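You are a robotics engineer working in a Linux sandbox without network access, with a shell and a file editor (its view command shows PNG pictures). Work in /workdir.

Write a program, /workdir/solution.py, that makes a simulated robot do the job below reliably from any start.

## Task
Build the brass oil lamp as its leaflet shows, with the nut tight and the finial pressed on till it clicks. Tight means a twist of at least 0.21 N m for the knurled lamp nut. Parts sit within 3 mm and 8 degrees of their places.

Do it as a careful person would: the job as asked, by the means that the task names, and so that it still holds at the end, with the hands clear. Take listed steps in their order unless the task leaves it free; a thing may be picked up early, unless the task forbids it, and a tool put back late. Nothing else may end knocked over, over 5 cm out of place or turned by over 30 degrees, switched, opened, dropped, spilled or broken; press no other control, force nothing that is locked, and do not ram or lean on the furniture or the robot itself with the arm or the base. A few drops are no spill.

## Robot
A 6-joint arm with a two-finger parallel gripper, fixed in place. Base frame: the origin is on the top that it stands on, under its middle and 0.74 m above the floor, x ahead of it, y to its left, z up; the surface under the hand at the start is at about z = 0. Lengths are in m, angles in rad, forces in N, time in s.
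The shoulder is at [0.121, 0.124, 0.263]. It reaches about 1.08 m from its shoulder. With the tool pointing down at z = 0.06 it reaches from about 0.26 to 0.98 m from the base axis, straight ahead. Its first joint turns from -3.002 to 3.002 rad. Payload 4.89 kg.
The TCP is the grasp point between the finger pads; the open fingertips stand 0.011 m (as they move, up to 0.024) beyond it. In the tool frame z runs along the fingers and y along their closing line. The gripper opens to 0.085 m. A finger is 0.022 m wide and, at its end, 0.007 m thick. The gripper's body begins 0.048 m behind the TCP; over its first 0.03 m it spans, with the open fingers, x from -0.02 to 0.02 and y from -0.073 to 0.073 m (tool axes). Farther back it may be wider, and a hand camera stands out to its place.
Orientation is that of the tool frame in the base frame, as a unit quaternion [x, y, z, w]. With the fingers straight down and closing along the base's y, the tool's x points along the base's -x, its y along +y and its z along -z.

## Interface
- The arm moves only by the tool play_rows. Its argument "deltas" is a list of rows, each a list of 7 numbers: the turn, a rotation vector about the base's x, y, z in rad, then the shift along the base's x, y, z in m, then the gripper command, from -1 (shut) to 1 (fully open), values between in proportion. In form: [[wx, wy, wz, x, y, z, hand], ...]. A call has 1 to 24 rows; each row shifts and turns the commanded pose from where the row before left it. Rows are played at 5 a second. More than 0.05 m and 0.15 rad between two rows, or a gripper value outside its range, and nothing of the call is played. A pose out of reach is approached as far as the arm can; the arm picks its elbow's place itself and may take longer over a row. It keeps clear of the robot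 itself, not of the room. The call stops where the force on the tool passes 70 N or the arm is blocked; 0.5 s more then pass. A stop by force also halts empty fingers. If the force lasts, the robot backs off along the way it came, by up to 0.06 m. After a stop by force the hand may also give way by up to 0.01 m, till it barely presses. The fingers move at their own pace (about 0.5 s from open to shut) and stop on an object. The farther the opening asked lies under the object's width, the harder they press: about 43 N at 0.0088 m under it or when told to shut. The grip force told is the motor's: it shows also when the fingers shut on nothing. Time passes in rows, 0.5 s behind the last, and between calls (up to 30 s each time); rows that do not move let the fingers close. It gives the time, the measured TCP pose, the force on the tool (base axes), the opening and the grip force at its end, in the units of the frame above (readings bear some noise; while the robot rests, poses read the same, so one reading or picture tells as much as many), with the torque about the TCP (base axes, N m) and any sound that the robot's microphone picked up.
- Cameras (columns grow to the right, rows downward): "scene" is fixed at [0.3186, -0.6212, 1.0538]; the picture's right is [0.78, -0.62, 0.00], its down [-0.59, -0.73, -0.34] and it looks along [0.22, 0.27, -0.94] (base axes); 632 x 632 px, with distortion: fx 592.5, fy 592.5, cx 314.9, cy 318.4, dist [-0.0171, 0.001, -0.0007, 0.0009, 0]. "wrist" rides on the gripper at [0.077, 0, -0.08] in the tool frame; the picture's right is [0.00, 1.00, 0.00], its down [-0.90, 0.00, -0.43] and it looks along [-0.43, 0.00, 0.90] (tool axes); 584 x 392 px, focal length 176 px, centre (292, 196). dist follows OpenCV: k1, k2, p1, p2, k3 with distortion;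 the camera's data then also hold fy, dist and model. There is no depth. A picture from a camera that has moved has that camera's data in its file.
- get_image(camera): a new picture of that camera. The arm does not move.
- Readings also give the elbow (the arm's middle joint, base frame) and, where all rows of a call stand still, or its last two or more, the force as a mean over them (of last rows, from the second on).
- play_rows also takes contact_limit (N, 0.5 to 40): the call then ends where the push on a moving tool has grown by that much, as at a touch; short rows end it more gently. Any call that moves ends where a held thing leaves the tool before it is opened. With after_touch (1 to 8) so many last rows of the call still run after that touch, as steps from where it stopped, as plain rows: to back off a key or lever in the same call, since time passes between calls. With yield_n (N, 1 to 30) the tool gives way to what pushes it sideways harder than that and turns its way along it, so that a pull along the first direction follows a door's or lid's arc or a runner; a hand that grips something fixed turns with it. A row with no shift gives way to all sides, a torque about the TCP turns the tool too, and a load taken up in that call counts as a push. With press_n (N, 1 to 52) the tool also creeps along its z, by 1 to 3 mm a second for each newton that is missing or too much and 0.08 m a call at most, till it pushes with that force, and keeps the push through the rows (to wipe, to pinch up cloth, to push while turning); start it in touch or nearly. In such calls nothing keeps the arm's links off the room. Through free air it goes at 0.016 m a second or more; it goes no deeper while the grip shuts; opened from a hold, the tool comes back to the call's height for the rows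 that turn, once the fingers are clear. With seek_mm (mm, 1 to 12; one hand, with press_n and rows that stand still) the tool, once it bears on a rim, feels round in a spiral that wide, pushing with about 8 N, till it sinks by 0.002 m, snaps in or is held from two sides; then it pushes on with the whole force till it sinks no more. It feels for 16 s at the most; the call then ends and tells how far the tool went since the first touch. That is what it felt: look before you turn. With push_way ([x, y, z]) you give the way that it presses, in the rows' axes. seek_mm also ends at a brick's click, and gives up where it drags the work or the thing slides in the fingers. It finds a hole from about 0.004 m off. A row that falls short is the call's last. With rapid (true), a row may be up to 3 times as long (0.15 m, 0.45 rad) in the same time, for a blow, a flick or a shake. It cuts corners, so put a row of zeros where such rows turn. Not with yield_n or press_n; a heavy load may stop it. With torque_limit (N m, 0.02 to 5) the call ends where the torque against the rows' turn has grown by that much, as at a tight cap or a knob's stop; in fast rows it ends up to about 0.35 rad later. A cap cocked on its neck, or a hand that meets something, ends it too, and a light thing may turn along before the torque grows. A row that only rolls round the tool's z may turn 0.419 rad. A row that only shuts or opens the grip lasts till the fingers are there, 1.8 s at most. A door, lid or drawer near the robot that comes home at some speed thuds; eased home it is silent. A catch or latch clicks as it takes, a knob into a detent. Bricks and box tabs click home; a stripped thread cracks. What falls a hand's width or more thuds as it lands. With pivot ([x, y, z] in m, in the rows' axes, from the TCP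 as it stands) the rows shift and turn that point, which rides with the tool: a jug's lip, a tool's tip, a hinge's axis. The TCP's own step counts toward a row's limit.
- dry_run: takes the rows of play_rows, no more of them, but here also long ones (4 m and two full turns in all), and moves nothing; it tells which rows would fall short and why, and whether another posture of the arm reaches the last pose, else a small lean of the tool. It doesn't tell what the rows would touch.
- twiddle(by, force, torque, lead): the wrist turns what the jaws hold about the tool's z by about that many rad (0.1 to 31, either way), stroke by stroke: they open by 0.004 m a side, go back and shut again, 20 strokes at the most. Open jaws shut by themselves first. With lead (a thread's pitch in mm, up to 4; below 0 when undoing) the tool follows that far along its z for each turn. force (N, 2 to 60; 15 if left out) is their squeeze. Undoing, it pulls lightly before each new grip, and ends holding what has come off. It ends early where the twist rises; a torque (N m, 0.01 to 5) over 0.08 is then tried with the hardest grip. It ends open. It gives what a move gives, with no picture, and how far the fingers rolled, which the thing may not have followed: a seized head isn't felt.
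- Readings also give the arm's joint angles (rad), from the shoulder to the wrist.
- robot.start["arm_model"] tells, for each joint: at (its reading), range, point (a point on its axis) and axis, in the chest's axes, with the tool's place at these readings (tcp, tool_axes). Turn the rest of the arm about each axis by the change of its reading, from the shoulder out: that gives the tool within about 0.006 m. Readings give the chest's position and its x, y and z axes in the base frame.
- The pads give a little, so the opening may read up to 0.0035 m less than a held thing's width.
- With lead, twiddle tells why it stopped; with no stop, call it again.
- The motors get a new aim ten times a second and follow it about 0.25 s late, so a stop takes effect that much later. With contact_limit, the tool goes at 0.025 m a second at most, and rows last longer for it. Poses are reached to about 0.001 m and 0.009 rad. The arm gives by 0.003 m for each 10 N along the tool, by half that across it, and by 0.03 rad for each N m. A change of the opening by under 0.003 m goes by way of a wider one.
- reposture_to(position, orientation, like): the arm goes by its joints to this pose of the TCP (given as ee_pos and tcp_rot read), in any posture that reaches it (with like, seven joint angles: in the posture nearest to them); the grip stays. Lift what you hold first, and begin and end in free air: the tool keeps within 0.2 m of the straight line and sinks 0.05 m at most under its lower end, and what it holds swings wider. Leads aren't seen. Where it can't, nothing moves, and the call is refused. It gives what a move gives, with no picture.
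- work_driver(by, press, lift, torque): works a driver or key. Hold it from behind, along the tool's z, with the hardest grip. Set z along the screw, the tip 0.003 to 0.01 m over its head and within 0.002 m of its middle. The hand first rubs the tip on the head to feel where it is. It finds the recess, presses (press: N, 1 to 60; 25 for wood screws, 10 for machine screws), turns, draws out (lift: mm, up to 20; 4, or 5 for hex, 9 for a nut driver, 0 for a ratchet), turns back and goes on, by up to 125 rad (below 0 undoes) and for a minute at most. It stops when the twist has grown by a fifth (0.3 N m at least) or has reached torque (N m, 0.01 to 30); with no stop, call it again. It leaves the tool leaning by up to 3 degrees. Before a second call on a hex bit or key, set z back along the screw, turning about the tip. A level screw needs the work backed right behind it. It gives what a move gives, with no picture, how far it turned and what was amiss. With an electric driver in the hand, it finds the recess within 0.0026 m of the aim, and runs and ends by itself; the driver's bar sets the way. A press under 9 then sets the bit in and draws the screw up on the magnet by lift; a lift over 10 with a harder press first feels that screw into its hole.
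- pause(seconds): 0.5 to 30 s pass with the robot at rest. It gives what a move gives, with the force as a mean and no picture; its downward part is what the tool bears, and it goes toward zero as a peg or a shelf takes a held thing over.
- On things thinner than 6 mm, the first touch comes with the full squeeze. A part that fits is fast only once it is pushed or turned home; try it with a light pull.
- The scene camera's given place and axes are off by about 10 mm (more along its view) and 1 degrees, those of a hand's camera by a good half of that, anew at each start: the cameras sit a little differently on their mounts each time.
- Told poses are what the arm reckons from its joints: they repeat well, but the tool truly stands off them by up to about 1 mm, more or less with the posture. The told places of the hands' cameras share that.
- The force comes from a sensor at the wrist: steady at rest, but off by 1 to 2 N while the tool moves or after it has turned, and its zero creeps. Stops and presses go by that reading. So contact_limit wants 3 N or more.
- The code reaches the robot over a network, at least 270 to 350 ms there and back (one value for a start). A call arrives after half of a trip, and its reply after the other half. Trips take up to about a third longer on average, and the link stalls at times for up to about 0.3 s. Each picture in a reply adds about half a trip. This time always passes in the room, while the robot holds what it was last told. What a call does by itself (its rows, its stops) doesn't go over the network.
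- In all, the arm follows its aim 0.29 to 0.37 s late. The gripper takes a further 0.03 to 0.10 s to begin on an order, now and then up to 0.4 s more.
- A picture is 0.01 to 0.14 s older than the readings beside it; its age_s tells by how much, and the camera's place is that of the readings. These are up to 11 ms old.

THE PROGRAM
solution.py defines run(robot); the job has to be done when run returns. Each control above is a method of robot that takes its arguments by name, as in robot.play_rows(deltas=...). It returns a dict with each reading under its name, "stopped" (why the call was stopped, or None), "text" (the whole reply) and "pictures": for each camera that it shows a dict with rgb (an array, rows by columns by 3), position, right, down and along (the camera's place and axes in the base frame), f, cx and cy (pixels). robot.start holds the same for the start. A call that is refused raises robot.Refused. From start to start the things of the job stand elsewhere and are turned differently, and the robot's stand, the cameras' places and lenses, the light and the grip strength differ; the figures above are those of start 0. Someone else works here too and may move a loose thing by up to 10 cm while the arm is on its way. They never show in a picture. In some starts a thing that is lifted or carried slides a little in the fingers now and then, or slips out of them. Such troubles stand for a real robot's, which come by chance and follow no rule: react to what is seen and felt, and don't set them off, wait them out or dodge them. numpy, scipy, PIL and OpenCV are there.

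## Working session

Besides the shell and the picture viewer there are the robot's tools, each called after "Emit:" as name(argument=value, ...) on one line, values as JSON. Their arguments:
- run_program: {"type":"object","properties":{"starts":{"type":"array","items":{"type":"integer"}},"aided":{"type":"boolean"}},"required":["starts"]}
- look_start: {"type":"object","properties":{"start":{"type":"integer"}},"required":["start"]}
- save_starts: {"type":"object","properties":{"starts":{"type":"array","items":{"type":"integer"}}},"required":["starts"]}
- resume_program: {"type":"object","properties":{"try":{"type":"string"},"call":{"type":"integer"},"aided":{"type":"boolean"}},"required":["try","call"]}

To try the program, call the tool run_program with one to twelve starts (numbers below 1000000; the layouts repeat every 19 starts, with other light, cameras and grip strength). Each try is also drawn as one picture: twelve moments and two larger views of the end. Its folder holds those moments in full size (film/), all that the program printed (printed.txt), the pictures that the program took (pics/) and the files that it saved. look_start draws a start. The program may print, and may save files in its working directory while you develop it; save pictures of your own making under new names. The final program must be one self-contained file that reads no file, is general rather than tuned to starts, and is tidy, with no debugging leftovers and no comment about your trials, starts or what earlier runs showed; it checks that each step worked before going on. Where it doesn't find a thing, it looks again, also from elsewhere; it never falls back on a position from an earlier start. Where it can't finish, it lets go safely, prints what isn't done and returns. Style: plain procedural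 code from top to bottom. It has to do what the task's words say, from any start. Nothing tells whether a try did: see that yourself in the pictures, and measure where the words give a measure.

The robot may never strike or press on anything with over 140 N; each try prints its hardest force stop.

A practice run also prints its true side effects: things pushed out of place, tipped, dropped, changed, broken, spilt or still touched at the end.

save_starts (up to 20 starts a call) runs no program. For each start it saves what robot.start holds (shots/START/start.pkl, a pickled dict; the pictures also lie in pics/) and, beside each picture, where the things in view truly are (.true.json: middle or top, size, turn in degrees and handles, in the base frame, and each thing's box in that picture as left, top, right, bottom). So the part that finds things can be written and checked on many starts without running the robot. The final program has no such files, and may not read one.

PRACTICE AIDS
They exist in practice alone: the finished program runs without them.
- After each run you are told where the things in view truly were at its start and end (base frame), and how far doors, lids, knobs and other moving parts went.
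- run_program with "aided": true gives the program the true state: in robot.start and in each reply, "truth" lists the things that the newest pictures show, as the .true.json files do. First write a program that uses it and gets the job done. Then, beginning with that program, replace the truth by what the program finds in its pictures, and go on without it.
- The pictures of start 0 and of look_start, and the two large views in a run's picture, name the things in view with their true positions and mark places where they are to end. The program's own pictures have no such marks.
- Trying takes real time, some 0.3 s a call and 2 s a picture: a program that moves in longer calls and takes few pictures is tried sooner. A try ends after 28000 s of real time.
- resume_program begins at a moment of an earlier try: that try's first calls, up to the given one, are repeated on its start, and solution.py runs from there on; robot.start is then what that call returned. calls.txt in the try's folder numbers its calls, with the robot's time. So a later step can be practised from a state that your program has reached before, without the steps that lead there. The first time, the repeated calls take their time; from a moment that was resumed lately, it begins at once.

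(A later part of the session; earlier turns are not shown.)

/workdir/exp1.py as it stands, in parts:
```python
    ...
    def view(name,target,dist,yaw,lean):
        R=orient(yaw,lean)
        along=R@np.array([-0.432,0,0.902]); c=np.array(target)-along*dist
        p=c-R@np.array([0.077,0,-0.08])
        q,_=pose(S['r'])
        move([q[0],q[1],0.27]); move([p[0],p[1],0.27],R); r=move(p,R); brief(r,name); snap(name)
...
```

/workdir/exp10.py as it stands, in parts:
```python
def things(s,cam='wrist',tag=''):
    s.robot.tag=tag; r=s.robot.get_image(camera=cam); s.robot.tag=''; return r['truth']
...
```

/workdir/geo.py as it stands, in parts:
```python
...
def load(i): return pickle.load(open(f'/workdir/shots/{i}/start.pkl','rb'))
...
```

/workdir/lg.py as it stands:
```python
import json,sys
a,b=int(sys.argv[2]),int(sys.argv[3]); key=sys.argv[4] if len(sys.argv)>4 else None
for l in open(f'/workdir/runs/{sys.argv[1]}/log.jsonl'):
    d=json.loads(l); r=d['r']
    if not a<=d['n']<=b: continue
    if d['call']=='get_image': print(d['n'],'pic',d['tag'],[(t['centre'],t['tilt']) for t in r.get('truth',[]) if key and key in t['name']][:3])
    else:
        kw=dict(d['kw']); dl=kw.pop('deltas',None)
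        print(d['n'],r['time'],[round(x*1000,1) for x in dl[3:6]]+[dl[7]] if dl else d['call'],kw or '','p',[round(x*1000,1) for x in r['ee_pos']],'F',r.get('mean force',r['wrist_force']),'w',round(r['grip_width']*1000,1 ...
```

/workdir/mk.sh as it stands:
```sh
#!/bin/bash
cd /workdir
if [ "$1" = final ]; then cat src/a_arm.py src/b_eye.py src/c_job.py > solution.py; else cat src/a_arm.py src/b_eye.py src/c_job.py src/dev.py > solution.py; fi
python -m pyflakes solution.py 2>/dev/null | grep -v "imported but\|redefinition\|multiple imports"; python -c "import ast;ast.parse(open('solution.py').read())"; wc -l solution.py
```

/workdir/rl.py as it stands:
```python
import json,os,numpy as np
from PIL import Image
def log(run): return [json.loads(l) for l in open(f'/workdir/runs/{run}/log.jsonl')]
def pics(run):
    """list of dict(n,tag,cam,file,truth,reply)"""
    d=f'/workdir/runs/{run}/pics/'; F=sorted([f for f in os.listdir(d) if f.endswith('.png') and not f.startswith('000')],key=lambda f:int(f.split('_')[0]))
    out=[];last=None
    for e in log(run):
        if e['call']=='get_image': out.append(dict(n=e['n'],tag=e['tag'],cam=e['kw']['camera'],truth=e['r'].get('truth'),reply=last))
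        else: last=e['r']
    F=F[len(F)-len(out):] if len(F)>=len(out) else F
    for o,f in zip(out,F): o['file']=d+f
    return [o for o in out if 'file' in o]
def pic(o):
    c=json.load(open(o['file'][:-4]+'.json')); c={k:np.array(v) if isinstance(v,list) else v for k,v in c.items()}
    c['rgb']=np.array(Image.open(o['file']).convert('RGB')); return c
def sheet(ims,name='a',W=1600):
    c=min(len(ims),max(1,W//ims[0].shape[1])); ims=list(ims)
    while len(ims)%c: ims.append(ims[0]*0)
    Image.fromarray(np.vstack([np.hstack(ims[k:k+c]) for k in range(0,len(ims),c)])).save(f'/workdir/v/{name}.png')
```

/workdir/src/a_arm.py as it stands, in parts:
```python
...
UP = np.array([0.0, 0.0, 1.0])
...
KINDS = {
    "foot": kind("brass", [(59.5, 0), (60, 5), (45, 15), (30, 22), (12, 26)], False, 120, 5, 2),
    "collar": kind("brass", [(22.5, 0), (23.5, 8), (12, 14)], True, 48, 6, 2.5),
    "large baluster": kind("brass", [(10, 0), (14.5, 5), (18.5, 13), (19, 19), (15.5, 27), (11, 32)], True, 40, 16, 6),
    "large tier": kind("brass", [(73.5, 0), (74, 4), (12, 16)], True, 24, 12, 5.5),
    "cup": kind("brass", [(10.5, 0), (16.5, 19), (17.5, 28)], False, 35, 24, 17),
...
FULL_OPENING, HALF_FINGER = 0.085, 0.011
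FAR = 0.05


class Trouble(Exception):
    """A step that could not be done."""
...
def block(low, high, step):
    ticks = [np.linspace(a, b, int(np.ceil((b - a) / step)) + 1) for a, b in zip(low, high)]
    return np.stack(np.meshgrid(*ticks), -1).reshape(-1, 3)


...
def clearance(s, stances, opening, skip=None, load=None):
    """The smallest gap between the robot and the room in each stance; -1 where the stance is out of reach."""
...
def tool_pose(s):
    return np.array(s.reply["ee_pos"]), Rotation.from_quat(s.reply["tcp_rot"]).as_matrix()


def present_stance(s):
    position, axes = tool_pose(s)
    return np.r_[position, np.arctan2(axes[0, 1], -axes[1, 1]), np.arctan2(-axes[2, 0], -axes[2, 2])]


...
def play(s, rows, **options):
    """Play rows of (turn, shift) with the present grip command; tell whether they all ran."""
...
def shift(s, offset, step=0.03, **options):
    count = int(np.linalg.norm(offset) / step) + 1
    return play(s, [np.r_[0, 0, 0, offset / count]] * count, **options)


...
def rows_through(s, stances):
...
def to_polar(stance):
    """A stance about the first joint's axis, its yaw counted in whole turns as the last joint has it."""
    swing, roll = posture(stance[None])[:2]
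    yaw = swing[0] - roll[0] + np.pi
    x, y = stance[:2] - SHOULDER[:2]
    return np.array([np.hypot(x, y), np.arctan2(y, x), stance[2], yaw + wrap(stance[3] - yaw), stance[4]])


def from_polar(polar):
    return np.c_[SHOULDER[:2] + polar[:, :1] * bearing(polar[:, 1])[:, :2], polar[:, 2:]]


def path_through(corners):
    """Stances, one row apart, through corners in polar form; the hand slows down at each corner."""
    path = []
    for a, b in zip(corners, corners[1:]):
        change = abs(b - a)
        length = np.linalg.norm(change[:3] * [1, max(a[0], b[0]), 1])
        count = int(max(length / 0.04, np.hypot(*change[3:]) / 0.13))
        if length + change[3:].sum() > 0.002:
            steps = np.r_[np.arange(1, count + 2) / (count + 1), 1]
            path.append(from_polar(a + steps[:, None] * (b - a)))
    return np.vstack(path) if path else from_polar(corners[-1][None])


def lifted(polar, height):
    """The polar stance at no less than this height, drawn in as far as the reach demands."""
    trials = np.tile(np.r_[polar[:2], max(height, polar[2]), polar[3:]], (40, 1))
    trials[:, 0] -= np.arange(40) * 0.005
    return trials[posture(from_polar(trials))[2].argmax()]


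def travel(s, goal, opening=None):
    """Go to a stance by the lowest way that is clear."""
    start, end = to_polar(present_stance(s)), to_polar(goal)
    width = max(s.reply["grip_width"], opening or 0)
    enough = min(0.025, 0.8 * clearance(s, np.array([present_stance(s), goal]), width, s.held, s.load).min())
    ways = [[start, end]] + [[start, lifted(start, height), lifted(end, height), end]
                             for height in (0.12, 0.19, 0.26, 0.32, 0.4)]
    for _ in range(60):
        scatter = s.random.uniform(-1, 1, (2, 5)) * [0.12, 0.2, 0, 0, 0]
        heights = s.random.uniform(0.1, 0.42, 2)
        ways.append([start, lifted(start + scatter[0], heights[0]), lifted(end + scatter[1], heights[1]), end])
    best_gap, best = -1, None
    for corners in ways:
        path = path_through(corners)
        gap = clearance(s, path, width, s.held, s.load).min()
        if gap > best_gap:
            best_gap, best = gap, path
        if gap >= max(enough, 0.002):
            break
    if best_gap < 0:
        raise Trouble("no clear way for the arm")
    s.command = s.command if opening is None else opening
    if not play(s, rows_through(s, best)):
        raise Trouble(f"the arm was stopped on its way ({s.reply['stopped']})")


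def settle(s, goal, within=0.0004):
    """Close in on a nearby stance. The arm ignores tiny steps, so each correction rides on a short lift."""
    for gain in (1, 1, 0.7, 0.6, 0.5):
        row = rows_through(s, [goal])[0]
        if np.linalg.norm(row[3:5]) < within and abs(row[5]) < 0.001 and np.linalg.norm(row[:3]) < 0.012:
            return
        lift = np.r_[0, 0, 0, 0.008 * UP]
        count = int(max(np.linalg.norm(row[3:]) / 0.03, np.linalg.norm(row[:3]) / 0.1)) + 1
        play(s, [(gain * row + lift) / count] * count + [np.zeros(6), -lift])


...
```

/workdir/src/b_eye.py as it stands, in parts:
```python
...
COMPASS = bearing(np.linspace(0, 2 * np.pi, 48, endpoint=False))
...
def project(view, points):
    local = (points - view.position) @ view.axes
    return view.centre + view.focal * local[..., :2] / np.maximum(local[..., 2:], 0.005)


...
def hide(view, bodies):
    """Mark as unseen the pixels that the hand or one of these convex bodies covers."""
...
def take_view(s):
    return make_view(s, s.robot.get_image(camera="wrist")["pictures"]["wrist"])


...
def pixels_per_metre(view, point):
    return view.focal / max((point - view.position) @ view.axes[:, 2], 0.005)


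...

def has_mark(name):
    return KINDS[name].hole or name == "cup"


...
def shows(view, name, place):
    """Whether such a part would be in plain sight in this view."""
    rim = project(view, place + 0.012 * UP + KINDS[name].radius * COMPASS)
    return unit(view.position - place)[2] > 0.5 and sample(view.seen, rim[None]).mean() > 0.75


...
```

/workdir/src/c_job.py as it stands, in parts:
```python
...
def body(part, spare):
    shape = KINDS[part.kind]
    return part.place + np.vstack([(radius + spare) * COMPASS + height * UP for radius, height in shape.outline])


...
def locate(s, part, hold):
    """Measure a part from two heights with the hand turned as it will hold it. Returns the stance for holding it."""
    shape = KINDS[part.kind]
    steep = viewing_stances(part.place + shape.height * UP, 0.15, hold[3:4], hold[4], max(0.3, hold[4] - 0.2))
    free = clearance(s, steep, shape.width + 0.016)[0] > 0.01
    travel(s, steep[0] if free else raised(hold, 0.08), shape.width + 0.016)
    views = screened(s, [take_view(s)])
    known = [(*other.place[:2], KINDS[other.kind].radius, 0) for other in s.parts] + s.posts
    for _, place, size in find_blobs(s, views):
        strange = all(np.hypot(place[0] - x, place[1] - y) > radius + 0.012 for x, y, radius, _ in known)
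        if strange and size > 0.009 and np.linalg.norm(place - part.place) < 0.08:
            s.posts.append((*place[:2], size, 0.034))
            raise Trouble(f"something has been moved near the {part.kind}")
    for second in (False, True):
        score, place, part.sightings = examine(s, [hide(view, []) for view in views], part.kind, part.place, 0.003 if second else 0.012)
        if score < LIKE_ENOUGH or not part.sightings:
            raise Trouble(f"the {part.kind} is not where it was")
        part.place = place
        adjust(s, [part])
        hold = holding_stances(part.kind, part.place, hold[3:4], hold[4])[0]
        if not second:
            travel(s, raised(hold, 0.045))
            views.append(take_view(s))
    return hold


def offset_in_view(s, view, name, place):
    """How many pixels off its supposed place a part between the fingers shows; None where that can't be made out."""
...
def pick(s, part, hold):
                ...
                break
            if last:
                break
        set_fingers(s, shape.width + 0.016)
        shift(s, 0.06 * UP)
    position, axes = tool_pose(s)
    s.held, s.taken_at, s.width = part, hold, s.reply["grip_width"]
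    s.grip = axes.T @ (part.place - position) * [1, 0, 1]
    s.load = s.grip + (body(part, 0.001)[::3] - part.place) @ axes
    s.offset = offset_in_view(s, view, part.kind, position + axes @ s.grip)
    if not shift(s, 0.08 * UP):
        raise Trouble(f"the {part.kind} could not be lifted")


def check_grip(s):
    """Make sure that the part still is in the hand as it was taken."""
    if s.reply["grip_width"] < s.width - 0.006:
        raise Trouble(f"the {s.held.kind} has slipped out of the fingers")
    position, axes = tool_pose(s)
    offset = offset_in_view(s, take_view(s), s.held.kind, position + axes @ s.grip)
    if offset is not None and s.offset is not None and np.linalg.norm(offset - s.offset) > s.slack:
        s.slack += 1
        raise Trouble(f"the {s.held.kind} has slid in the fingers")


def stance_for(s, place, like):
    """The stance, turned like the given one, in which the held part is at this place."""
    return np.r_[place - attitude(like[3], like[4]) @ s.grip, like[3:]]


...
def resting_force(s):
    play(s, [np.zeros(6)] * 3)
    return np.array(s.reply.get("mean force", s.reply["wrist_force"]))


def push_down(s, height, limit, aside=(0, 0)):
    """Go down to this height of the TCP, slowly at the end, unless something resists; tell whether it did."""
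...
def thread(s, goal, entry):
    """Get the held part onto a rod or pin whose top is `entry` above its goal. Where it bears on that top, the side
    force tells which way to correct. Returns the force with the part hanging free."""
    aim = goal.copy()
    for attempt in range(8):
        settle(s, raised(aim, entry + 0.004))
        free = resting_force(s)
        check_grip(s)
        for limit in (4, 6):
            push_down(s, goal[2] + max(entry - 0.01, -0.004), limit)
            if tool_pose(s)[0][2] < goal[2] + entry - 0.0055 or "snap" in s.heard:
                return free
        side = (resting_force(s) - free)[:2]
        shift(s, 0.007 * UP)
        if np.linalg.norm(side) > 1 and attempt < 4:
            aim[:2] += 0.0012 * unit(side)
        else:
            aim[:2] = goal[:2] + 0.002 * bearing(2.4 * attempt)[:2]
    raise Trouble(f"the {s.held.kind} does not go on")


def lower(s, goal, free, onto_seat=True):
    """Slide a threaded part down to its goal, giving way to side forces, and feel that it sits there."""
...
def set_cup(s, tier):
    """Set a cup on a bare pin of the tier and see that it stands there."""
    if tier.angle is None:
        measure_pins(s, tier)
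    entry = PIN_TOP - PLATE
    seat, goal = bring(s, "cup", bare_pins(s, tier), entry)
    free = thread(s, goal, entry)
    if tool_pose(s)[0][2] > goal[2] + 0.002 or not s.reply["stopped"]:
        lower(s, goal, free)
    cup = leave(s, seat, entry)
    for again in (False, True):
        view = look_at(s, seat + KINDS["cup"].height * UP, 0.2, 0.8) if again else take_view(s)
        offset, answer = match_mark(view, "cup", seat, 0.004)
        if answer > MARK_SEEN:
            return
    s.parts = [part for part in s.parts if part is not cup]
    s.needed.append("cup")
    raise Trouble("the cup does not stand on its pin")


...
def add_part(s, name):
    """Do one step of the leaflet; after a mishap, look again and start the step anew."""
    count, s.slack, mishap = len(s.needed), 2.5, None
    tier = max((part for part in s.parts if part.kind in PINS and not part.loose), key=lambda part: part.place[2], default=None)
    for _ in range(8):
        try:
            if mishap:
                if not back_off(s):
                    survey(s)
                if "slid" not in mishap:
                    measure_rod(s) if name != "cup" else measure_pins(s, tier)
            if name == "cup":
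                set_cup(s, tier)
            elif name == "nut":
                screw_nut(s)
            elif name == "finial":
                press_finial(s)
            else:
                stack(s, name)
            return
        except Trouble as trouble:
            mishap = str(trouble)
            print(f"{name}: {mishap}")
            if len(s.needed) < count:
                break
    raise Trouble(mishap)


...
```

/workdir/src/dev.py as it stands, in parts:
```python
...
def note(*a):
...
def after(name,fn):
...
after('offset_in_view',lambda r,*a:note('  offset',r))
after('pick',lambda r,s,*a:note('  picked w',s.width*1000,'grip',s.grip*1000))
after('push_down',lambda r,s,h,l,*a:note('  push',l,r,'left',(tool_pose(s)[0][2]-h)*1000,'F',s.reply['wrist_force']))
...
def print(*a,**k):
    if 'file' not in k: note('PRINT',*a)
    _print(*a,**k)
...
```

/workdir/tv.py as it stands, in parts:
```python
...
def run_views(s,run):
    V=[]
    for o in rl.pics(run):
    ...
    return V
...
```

```bash
cd /workdir && for k in 1 2 3 4; do echo "--- $k"; cat runs/016_start$k/notes.txt | cut -c1-170 | grep -v "  rod\|mount" | head -70; done | head -150
```

```text
--- 1
29 survey [] found 20 of 20 unknown [('red', [422.0, 151.0], 10)]
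36 rod at [623.24, -291.69]
36 == collar t 105.1 cpu 26
36 plan collar [463.68, -422.14] room 3.71 lean 39.0 yaws [142.5, 142.5]
40   located [463.68, -422.39] by [0.0, -0.25] 2
49   located [464.13, -422.45] by [0.45, -0.06] 2
53   offset [0.1, 0.25]
53   offset [-0.25, 0.25]
54   picked w 47.7 grip [11.45, -0.0, 23.79]
62   offset [0.25, 0.25]
63   push 4 False left 0.21 F [0.4, -1.3, -1.0]
65   push 4 True left 91.61 F [0.1, 0.2, -2.0]
67   push 5 True left 4.21 F [0.6, -0.1, 1.1]
69 == large baluster t 171.0 cpu 28
69 plan large baluster [669.7, -607.26] room 6.98 lean 39.0 yaws [135.0, 142.5]
73   located [669.64, -607.1] by [-0.06, 0.17] 2
82   located [669.83, -606.82] by [0.19, 0.28] 2
86   offset [-3.24, -1.05]
86   offset [-2.5, -1.05]
87   picked w 39.1 grip [12.76, 0.0, 28.94]
93   offset [-2.35, -1.55]
94   push 4 False left -0.02 F [0.0, 0.0, -2.0]
96   push 4 True left 3.88 F [0.8, -0.2, -1.8]
98 == large tier t 228.0 cpu 29
98 plan large tier [329.62, -156.86] room 5.57 lean 36.0 yaws [52.5, 142.5]
102   located [330.07, -156.24] by [0.45, 0.62] 2
111   located [330.44, -156.9] by [0.37, -0.66] 2
115   offset [4.85, 3.96]
115   offset [4.85, 3.96]
116   picked w 25.6 grip [12.71, -0.0, 30.09]
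121   offset [0.2, 0.64]
121 PRINT large tier: the large tier has slid in the fingers
126 plan large tier [330.44, -156.9] room 5.57 lean 36.0 yaws [52.5, 142.5]
130   located [331.37, -157.72] by [0.93, -0.81] 2
137 PRINT large tier: the large tier is not where it was
154 survey [('blue di', 0.7), ('finial', 0.66)] found 18 of 18 unknown []
160 rod at [623.34, -291.79]
160 plan large tier [332.57, -158.05] room 5.57 lean 36.0 yaws [60.0, 142.5]
165   located [332.16, -158.81] by [-0.41, -0.76] 2
174   located [333.42, -159.17] by [1.26, -0.36] 2
178   offset [0.88, 0.35]
178   offset [1.32, 0.35]
179   picked w 26.0 grip [12.57, 0.0, 29.86]
183   offset [0.49, 0.84]
184   push 4 False left 0.36 F [0.2, -0.3, -2.4]
186   push 4 True left 4.36 F [-0.4, 0.3, -2.8]
188 == cup t 414.6 cpu 38
194 rod at [623.44, -291.79]
194 pins 10.05 0.9300000071525574
194 plan cup [974.62, -356.41] room 8.98 lean 18.0 yaws [157.5, 75.0]
198   located [974.38, -355.72] by [-0.24, 0.69] 2
200   offset [-0.2, 0.48]
203   offset [-0.73, 0.25]
203   offset [-0.15, 0.43]
204   picked w 35.2 grip [7.95, 0.0, 42.68]
210   offset [2.24, 0.38]
211   push 4 False left 0.35 F [0.0, -0.1, 1.0]
213   push 4 False left 0.65 F [-0.2, -0.2, 2.2]
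213 PRINT cup: the cup finds no seat
224 rod at [623.14, -291.69]
224 pins 9.49 0.9399999976158142
224 plan cup [973.99, -355.93] room 8.98 lean 18.0 yaws [157.5, 75.0]
228   located [974.23, -356.07] by [0.24, -0.14] 2
230   offset [0.2, 0.88]
233   offset [-0.53, 0.78]
233   offset [0.05, 0.88]
234   picked w 34.4 grip [7.24, -0.0, 42.85]
242   offset None
243   push 4 False left 0.21 F [0.4, 0.0, 1.3]
245   push 4 False left 1.01 F [0.3, -0.3, 2.7]
--- 2
29 survey [('finial', 0.59)] found 19 of 20 unknown [('brass', [817.0, -652.0], 21), ('brass', [164.0, 71.0], 15), ('red', [415.0, 150.0], 11)]
36 rod at [570.46, -420.83]
36 == collar t 103.0 cpu 25
36 plan collar [442.51, -219.24] room 3.71 lean 39.0 yaws [195.0, 127.5]
40   located [442.79, -219.49] by [0.28, -0.25] 2
49   located [443.91, -221.02] by [1.13, -1.52] 2
53   offset [-2.13, 1.04]
53   offset [-2.03, 1.04]
54   picked w 45.6 grip [10.95, 0.0, 24.36]
58   offset [-1.15, 0.55]
59   push 4 True left 8.88 F [-0.1, -0.1, -1.9]
60   push 6 True left 7.78 F [-0.2, 2.0, -2.1]
68   offset [-0.85, 0.15]
69   push 4 True left 8.88 F [-0.1, -0.2, -2.7]
70   push 6 True left 8.08 F [0.1, 0.5, -1.8]
75   offset [-1.11, 0.04]
76   push 4 False left 0.28 F [-0.5, -0.7, -1.3]
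78   push 4 True left 4.78 F [0.4, 0.4, 0.2]
80 == large baluster t 184.0 cpu 26
80 plan large baluster [837.82, -259.8] room 6.98 lean 39.0 yaws [187.5, 127.5]
84   located [837.71, -260.44] by [-0.11, -0.64] 2
93   located [838.09, -261.25] by [0.38, -0.81] 2
97   offset [4.9, -6.06]
97   offset [3.96, -6.06]
98   picked w 39.6 grip [13.38, -0.0, 28.84]
103   offset [-4.77, -6.6]
103 PRINT large baluster: the large baluster has slid in the fingers
108 plan large baluster [838.09, -261.25] room 6.98 lean 39.0 yaws [187.5, 127.5]
112   located [838.55, -262.14] by [0.46, -0.89] 2
121   located [838.42, -262.81] by [-0.13, -0.67] 2
125   offset [3.14, -6.63]
125   offset [2.59, -6.68]
126   picked w 39.6 grip [13.66, -0.0, 29.45]
132   offset [-4.08, -6.85]
132 PRINT large baluster: the large baluster has slid in the fingers
137 plan large baluster [838.42, -262.81] room 6.98 lean 39.0 yaws [187.5, 127.5]
141   located [838.0, -264.16] by [-0.42, -1.34] 2
150   located [838.36, -264.86] by [0.37, -0.7] 2
154   offset [2.18, -7.05]
154   offset [1.93, -7.05]
155   picked w 39.6 grip [13.25, -0.0, 29.4]
162   offset [-0.93, -7.0]
163   push 4 False left 0.12 F [-0.4, 0.2, -1.5]
165   push 4 True left 134.52 F [-0.2, 0.5, -3.0]
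167   push 5 True left 4.02 F [0.1, 0.2, 0.5]
169 == large tier t 346.3 cpu 31
169 plan large tier [386.44, -80.03] room 5.57 lean 36.0 yaws [75.0, 127.5]
171 PRINT large tier: the large tier is not where it was
188 survey [('cup', 0.44), ('cup', 0.5), ('finial', 0.6)] found 18 of 18 unknown []
194 rod at [570.46, -421.03]
194 plan large tier [385.92, -79.67] room 5.57 lean 36.0 yaws [75.0, 127.5]
197 PRINT large tier: the large tier is not where it was
215 survey [('cup', 0.69), ('finial', 0.63)] found 18 of 18 unknown []
221 rod at [570.56, -421.13]
221 plan large tier [385.93, -80.1] room 5.57 lean 36.0 yaws [75.0, 127.5]
224 PRINT large tier: the large tier is not where it was
241 survey [('finial', 0.62)] found 18 of 18 unknown [('brass', [150.0, 83.0], 9)]
247 rod at [570.36, -421.03]
247 plan large tier [385.97, -79.89] room 5.57 lean 36.0 yaws [75.0, 127.5]
250 PRINT large tier: the large tier is not where it was
266 survey [('finial', 0.55)] found 18 of 18 unknown []
272 rod at [570.46, -421.03]
272 plan large tier [386.42, -80.07] room 5.57 lean 36.0 yaws [75.0, 127.5]
275 PRINT large tier: the large tier is not where it was
293 survey [] found 18 of 18 unknown [('brass', [162.0, 64.0], 16)]
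299 rod at [570.55, -421.03]
299 plan large tier [385.96, -79.59] room 5.57 lean 36.0 yaws [75.0, 127.5]
302 PRINT large tier: the large tier is not where it was
319 survey [('finial', 0.58)] found 18 of 18 unknown [('brass', [155.0, 66.0], 7)]
325 rod at [570.36, -421.03]
--- 3
29 survey [] found 20 of 20 unknown []
36 rod at [251.55, -521.03]
36 == collar t 103.2 cpu 24
36 plan collar [71.63, -649.98] room 3.71 lean 39.0 yaws [90.0, 82.5]
40   located [71.45, -650.5] by [-0.17, -0.52] 2
49   located [70.86, -650.37] by [-0.6, 0.13] 2
53   offset [-1.28, 0.93]
```

```bash
cd /workdir && python - <<'E'
import rl,cv2,numpy as np
ims=[]
for k in (1,2,3,4):
    P=rl.pics(f'016_start{k}')
    seen=set()
    for i,o in enumerate(P):
        if 'check_grip' in o['tag'] and (o['tag'].split(':')[0]) not in seen:
            seen.add(o['tag'].split(':')[0])
            for q in (P[i-1],o):
                im=rl.pic(q)['rgb'][130:350,202:382].copy(); im=cv2.resize(im,None,fx=1.1,fy=1.1,interpolation=cv2.INTER_CUBIC)
                cv2.putText(im,f"{k} {q['n']} {q['tag'][:18]}",(3,12),0,.38,(0,255,255)); ims.append(im)
rl.sheet(ims)
E
```

```text
(no output)
```

View /workdir/v/a.png

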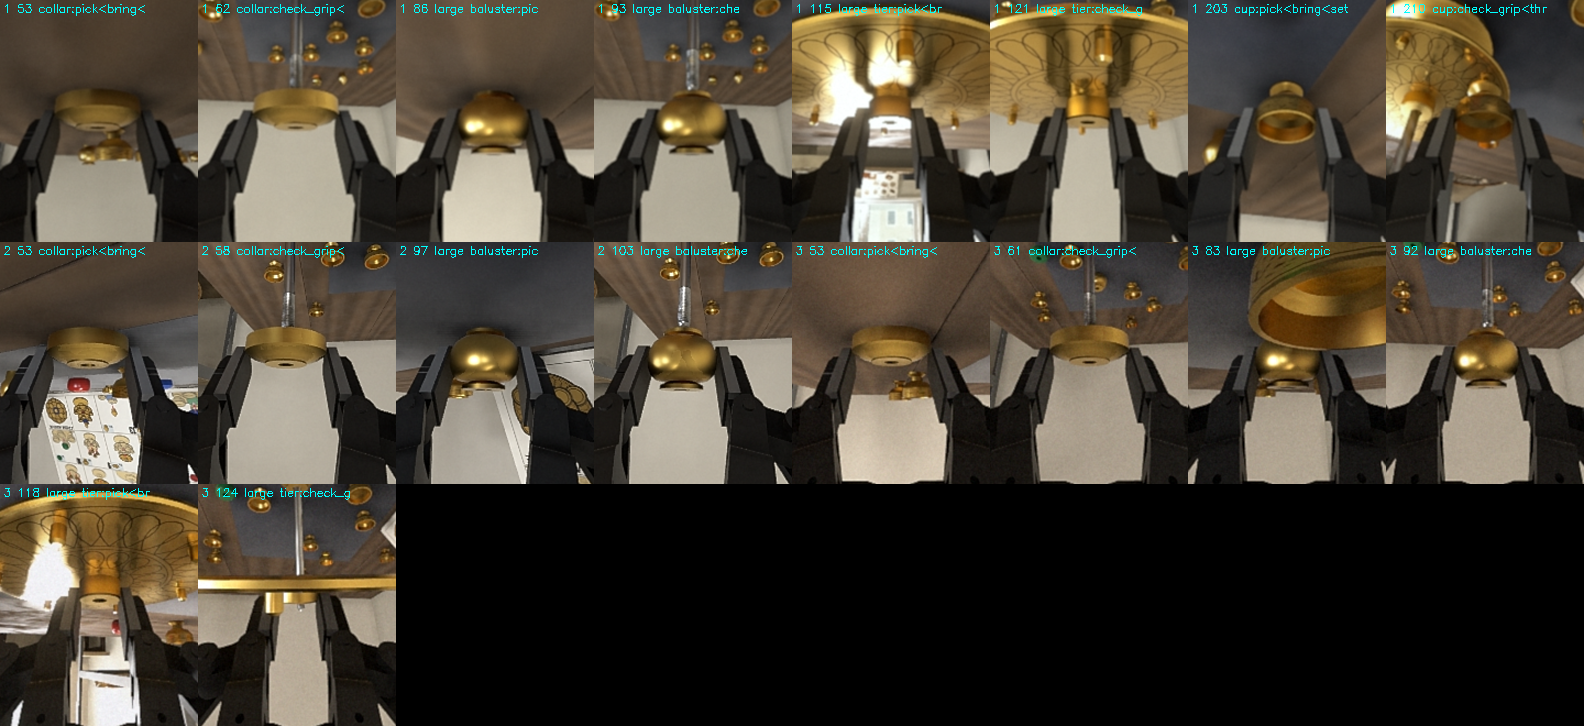

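```bash
cd /workdir && cat > tg.py <<'E'
exec(open('/workdir/tv.py').read())
import glob
def edges(view):
    dx, dy = (cv2.Sobel(view.logs, cv2.CV_32F, *order, scale=1 / 8) for order in ((1, 0), (0, 1)))
    field = ((dx + 1j * dy) ** 2).sum(2)
    field = field / (abs(field) + 0.1 ** 2) * cv2.erode(view.seen, np.ones((3, 3)))
    return np.dstack([field.real, field.imag]).astype(np.float32)
def compare(a,b,points,R=14):
    region=np.zeros_like(a.seen)
    ahead=points[(points-a.position)@a.axes[:,2]>.02]
    cv2.fillConvexPoly(region,cv2.convexHull(project(a,ahead).round().astype(np.int32)),1)
    T=(edges(a)*region[...,None])[R:-R,R:-R]
    M=cv2.matchTemplate(edges(b),T,cv2.TM_CCORR)/(T**2).sum()
    return M
for k in (1,2,3,4):
    run=f'016_start{k}'
    st=pickle.load(open(sorted(glob.glob(f'runs/{run}/state*.pkl'))[0],'rb')); s=SimpleNamespace(**st)
    V=run_views(s,run)
    notes=[l.split() for l in open(f'runs/{run}/notes.txt')]
    for i,v in enumerate(V):
        if 'check_grip' in v.tag:
            j=max(j for j in range(i) if ':pick' in V[j].tag); a=V[j]; name=v.tag.split(':')[0]
            g=[l for l in notes if 'picked' in l and int(l[0])<v.n][-1]; grip=np.array(eval(' '.join(g[g.index('grip')+1:])))/1000
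            s.reply=a.reply; pos,ax=tool_pose(s); place=pos+ax@grip
            pts=place+np.vstack([(r+.002)*COMPASS+(h+(h/KINDS[name].height-.5)*.004)*UP for r,h in KINDS[name].outline])
            M=compare(a,v,pts); y,x=np.unravel_index(M.argmax(),M.shape)
            far=M.copy(); far[12:17,12:17]=-1
            print(k,v.n,name,'best',x-14,y-14,round(M.max(),2),'near',round(M[13:16,13:16].max(),2),'far',round(far.max(),2),'px/mm',round(pixels_per_metre(a,place)/1000,2))
E
python tg.py
```

```text
1 62 collar best 0 0 0.55 near 0.55 far 0.43 px/mm 1.55
1 93 large baluster best 0 0 0.64 near 0.64 far 0.46 px/mm 1.5
1 121 large tier best 0 0 0.56 near 0.56 far 0.37 px/mm 1.47
1 183 large tier best 0 0 0.6 near 0.6 far 0.4 px/mm 1.47
1 210 cup best 0 0 0.51 near 0.51 far 0.38 px/mm 1.33
1 242 cup best 0 0 0.54 near 0.54 far 0.4 px/mm 1.32
1 274 cup best 0 0 0.55 near 0.55 far 0.4 px/mm 1.33
1 296 cup best 0 0 0.54 near 0.54 far 0.41 px/mm 1.33
1 315 cup best 0 0 0.5 near 0.5 far 0.41 px/mm 1.33
1 345 cup best 0 0 0.52 near 0.52 far 0.41 px/mm 1.32
1 364 cup best 0 0 0.5 near 0.5 far 0.38 px/mm 1.32
1 384 cup best 0 0 0.53 near 0.53 far 0.41 px/mm 1.33
2 58 collar best 0 0 0.52 near 0.52 far 0.4 px/mm 1.51
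2 68 collar best 0 0 0.48 near 0.48 far 0.38 px/mm 1.51
2 75 collar best 0 0 0.47 near 0.47 far 0.37 px/mm 1.51
2 103 large baluster best 0 0 0.45 near 0.45 far 0.37 px/mm 1.47
2 132 large baluster best 0 0 0.46 near 0.46 far 0.39 px/mm 1.47
2 162 large baluster best 0 0 0.46 near 0.46 far 0.38 px/mm 1.46
3 61 collar best 0 0 0.53 near 0.53 far 0.39 px/mm 1.45
3 92 large baluster best 0 0 0.32 near 0.32 far 0.32 px/mm 1.4
3 124 large tier best 1 -4 0.03 near 0.02 far 0.03 px/mm 1.4
```

```bash
cd /workdir && python lg.py 016_start1 204 216 | cut -c1-200; python lg.py 016_start1 236 246 | cut -c1-200;  python lg.py 016_start1 54 68 | cut -c1-200
```

```text
204 446.2 [0.0, 0.0, 80.0, 3]  p [968.6, -353.4, 122.3] F [-0.1, -0.6, -0.4] w 35.2  
205 449.9 [-286.0, 77.3, 35.7, 13]  p [682.6, -275.6, 158.5] F [1.5, 3.9, -1.4] w 35.2  
206 451.5 [-0.0, -0.5, -26.5, 3]  p [682.9, -276.6, 132.1] F [2.1, 4.4, -0.7] w 35.2  
207 453.1 [-0.3, 0.5, -0.1, 3]  p [682.2, -276.5, 132.2] F [1.8, 4.0, -1.2] w 35.2  
208 454.8 [0.3, 0.3, -0.1, 3]  p [682.7, -275.8, 132.0] F [1.6, 4.3, -1.3] w 35.2  
209 456.4 [0.0, 0.0, 0.0, 3]  p [682.7, -275.8, 132.0] F [1.65, 4.34, -1.37] w 35.2  
210 pic cup:check_grip<thread<set_cup []
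211 459.4 [0.0, 0.0, -14.0, 7] {'contact_limit': 4} p [682.9, -276.1, 118.4] F [0.0, -0.1, 1.0] w 35.2  
212 461.1 [0.0, 0.0, 0.0, 3]  p [682.9, -276.1, 118.4] F [0.02, 0.15, 1.14] w 35.2  
213 462.6 [-0.2, -0.6, -3.4, 2] {'contact_limit': 4} p [682.9, -275.7, 115.7] F [-0.2, -0.2, 2.2] w 35.2  
214 469.8 [0.0, 0.0, 154.8, 6] {'contact_limit': 10} p [682.3, -276.7, 269.0] F [0.6, 0.1, -0.6] w 35.2  
215 473.4 [286.5, -77.1, -166.0, 13]  p [969.3, -353.5, 103.4] F [-1.3, -4.5, 0.0] w 35.2  
216 477.3 [0.0, 0.0, -64.0, 13] {'contact_limit': 4} p [969.5, -353.8, 43.0] F [0.4, 0.0, 0.2] w 34.8 stopped in row 13: the force on the tool changed by as much  
236 517.3 [0.1, -0.4, -25.9, 3]  p [682.5, -276.7, 132.4] F [1.5, 4.3, -0.8] w 34.4  
237 518.9 [0.1, 0.8, -0.4, 3]  p [682.8, -275.5, 131.5] F [1.7, 4.8, -1.2] w 34.4  
238 520.5 [-0.2, -0.3, 0.3, 3]  p [682.8, -275.5, 131.5] F [1.3, 4.3, -1.3] w 34.4  
239 522.2 [-0.1, -0.2, 0.3, 3]  p [682.6, -275.4, 132.0] F [1.4, 4.3, -0.7] w 34.4  
240 523.8 [-0.0, -0.2, -0.0, 3]  p [682.0, -276.5, 132.5] F [1.5, 4.4, -1.0] w 34.4  
241 525.4 [0.0, 0.0, 0.0, 3]  p [681.9, -276.5, 132.4] F [1.45, 4.36, -1.28] w 34.4  
242 pic cup:check_grip<thread<set_cup []
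243 528.6 [0.0, 0.0, -14.4, 8] {'contact_limit': 4} p [681.9, -276.4, 118.2] F [0.4, 0.0, 1.3] w 34.4  
244 530.3 [0.0, 0.0, 0.0, 3]  p [681.8, -276.3, 118.1] F [0.42, 0.09, 0.96] w 34.4  
245 531.7 [-0.2, -0.6, -3.1, 2] {'contact_limit': 4} p [682.2, -276.4, 116.0] F [0.3, -0.3, 2.7] w 34.4  
246 538.9 [0.0, 0.0, 154.5, 6] {'contact_limit': 10} p [681.9, -276.3, 269.3] F [-0.1, 0.3, -0.7] w 34.4  
54 136.7 [0.0, 0.0, 80.0, 3]  p [459.7, -418.8, 105.8] F [-0.3, 0.4, -2.1] w 47.7  
55 140.6 [158.7, 130.8, 150.4, 14]  p [618.2, -288.0, 256.1] F [-0.3, 0.1, -1.9] w 47.7  
56 142.3 [0.2, 0.0, -25.9, 3]  p [618.7, -288.4, 230.2] F [0.0, 0.0, -2.1] w 47.7  
57 143.9 [-0.3, 0.4, -0.0, 3]  p [617.9, -288.3, 231.1] F [-0.4, 0.2, -1.9] w 47.7  
58 145.5 [0.4, 0.2, -0.6, 3]  p [618.6, -287.5, 230.4] F [0.0, 0.1, -1.7] w 47.7  
59 147.1 [-0.1, -0.3, -0.1, 3]  p [618.8, -287.7, 230.0] F [0.1, 0.6, -1.2] w 47.7  
60 148.8 [-0.2, -0.1, 0.1, 3]  p [618.5, -287.5, 229.9] F [0.2, 0.4, -1.5] w 47.7  
61 150.5 [0.0, 0.0, 0.0, 3]  p [618.5, -287.5, 229.9] F [0.32, 0.25, -1.67] w 47.7  
62 pic collar:check_grip<thread<stack []
63 153.4 [0.0, 0.0, -13.7, 7] {'contact_limit': 4} p [618.3, -287.9, 216.4] F [0.4, -1.3, -1.0] w 47.7  
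64 155.0 [0.0, 0.0, 0.0, 3]  p [618.5, -287.8, 216.1] F [-0.33, -0.28, -1.45] w 47.7  
65 159.4 [-0.1, -0.1, -166.6, 24] {'contact_limit': 4} p [618.5, -288.2, 139.3] F [0.1, 0.2, -2.0] w 47.7 stopped in row 10: the force on the tool changed by as much  
66 161.1 [0.0, 0.0, 0.0, 3]  p [618.6, -288.2, 139.4] F [0.02, 0.39, -2.2] w 47.7  
67 166.9 [-0.0, 0.0, -91.7, 17] {'contact_limit': 5} p [618.4, -288.6, 51.9] F [0.6, -0.1, 1.1] w 47.7 stopped in row 17: the force on the tool changed by as much  
68 168.6 [0.0, 0.0, 0.0, 2]  p [618.5, -288.5, 51.9] F [0.21, -0.07, 0.51] w 56.0  
```

```bash
cd /workdir && python - <<'E'
import re
def sub(f,a,b):
    t=open(f).read(); assert t.count(a)==1,(f,a[:60],t.count(a)); open(f,'w').write(t.replace(a,b))
A,B,C='src/a_arm.py','src/b_eye.py','src/c_job.py'
t=open(A).read()
i=t.index('def path_through'); j=t.index('def lifted')
t=t[:i]+'''def path_through(corners, fineness=1):
    """Stances through corners in polar form, `fineness` to a row; the hand slows down at each corner."""
    path = []
    for a, b in zip(corners, corners[1:]):
        change = abs(b - a)
        length = np.linalg.norm(change[:3] * [1, max(a[0], b[0]), 1])
        count = int(fineness * max(length / 0.04, np.hypot(*change[3:]) / 0.13))
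        if length + change[3:].sum() > 0.002:
            steps = np.r_[np.arange(1, count + 2) / (count + 1), 1]
            path.append(from_polar(a + steps[:, None] * (b - a)))
    return np.vstack(path) if path else from_polar(corners[-1][None])


'''+t[j:]
i=t.index('def travel'); j=t.index('def settle')
t=t[:i]+'''def travel(s, goal, opening=None):
    """Go to a stance by a short way that keeps well clear of things."""
    start, end = to_polar(present_stance(s)), to_polar(goal)
    width = max(s.reply["grip_width"], opening or 0)
    tightest = clearance(s, np.array([present_stance(s), goal]), width, s.held, s.load)
    ways = [[start, end]] + [[start, lifted(start, height), lifted(end, height), end]
                             for height in (0.12, 0.19, 0.26, 0.32, 0.4)]
    for _ in range(60):
        scatter = s.random.uniform(-1, 1, (2, 5)) * [0.12, 0.2, 0, 0, 0]
        heights = s.random.uniform(0.1, 0.42, 2)
        ways.append([start, lifted(start + scatter[0], heights[0]), lifted(end + scatter[1], heights[1]), end])
    best_cost, best_gap, best = np.inf, -1, None
    for number, corners in enumerate(ways):
        gaps = clearance(s, path_through(corners, 3), width, s.held, s.load)
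        cost = (np.maximum(WIDE_BERTH - gaps, 0) ** 2).sum() + 2e-6 * len(gaps)
        if cost < best_cost and gaps.min() > min(tightest[0] - 0.002, 0):
            best_cost, best_gap, best = cost, gaps.min(), corners
        if best_gap >= WIDE_BERTH or (number >= 5 and best_gap > min(0.8 * tightest.min(), tightest.min() - 0.001, 0.015)):
            break
    if best is None:
        raise Trouble("no clear way for the arm")
    s.command = s.command if opening is None else opening
    if not play(s, rows_through(s, path_through(best))):
        raise Trouble(f"the arm was stopped on its way ({s.reply['stopped']})")


'''+t[j:]
t=t.replace('FAR = 0.05\n','FAR, WIDE_BERTH = 0.05, 0.03\n')
open(A,'w').write(t)

sub(B,'''    rim = project(view, place + 0.012 * UP + KINDS[name].radius * COMPASS)''','''    rim = project(view, place + 0.012 * UP + min(KINDS[name].radius, 0.025) * COMPASS)''')
sub(B,'''def has_mark(name):''','''def edges(view):
    """The edges in a view as vectors at twice their angle, so that it doesn't matter which side is the brighter."""
    across, down = (cv2.Sobel(view.logs, cv2.CV_32F, *order, scale=1 / 8) for order in ((1, 0), (0, 1)))
    field = ((across + 1j * down) ** 2).sum(2)
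    field = field / (abs(field) + 0.01) * cv2.erode(view.seen, np.ones((3, 3)))
    return np.dstack([field.real, field.imag]).astype(np.float32)


def unmoved(pattern, view, reach=14):
    """Whether a pattern of edges shows in this view where it did before."""
    pattern = pattern[reach:-reach, reach:-reach]
    likeness = cv2.matchTemplate(edges(view), pattern, cv2.TM_CCORR) / (pattern ** 2).sum()
    return likeness[reach - 1:reach + 2, reach - 1:reach + 2].max() > max(0.92 * likeness.max(), 0.15)


def has_mark(name):''')

sub(C,'''    return part.place + np.vstack([(radius + spare) * COMPASS + height * UP for radius, height in shape.outline])
''','''    return part.place + np.vstack([(radius + spare) * COMPASS + (height + spare * (2 * height / shape.height - 1)) * UP
                                   for radius, height in shape.outline])
''')
sub(C,'''0.15, hold[3:4], hold[4], max(0.3, hold[4] - 0.2))''','''0.17, hold[3:4], hold[4], max(0.3, hold[4] - 0.12))''')
sub(C,'''    s.load = s.grip + (body(part, 0.001)[::3] - part.place) @ axes
    s.offset = offset_in_view(s, view, part.kind, position + axes @ s.grip)
''','''    underside = block((-shape.radius, -shape.radius, 0), (shape.radius, shape.radius, 0), 0.0055)
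    underside = underside[np.linalg.norm(underside, axis=1) < shape.outline[0, 0]]
    s.load = s.grip + np.vstack([body(part, 0)[::3] - part.place, underside]) @ axes
    s.pattern = edges(view) * (1 - hide(view, [body(part, 0.002)]).seen[..., None])
''')
t=open(C).read()
i=t.index('def check_grip'); j=t.index('def stance_for')
t=t[:i]+'''def check_grip(s):
    """Make sure that the part still is in the hand as it was taken."""
    if s.reply["grip_width"] < s.width - 0.006:
        raise Trouble(f"the {s.held.kind} has slipped out of the fingers")
    if not unmoved(s.pattern, take_view(s)):
        raise Trouble(f"the {s.held.kind} has slid in the fingers")


'''+t[j:]
open(C,'w').write(t)
sub(C,'''    aim = goal.copy()
    for attempt in range(8):''','''    aim = goal.copy()
    push_down(s, goal[2] + entry + 0.014, 6)
    for attempt in range(8):''')
sub(C,'''        side = (resting_force(s) - free)[:2]
        shift(s, 0.007 * UP)
''','''        bearing_force = resting_force(s)
        shift(s, 0.007 * UP)
        side = (bearing_force - resting_force(s))[:2]
''')
sub(C,'''    if tool_pose(s)[0][2] > goal[2] + 0.002 or not s.reply["stopped"]:
        lower(s, goal, free)
''','''    if tool_pose(s)[0][2] > goal[2] + 0.001:
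        lower(s, goal, free, onto_seat=False)
''')
sub(C,'''    count, s.slack, mishap = len(s.needed), 2.5, None''','''    count, mishap = len(s.needed), None''')
sub('src/dev.py',"after('pick',","after('unmoved',lambda r,*a:r or note('  MOVED in hand'))\nafter('pick',")
E
./mk.sh
```

```text
1264 solution.py
```

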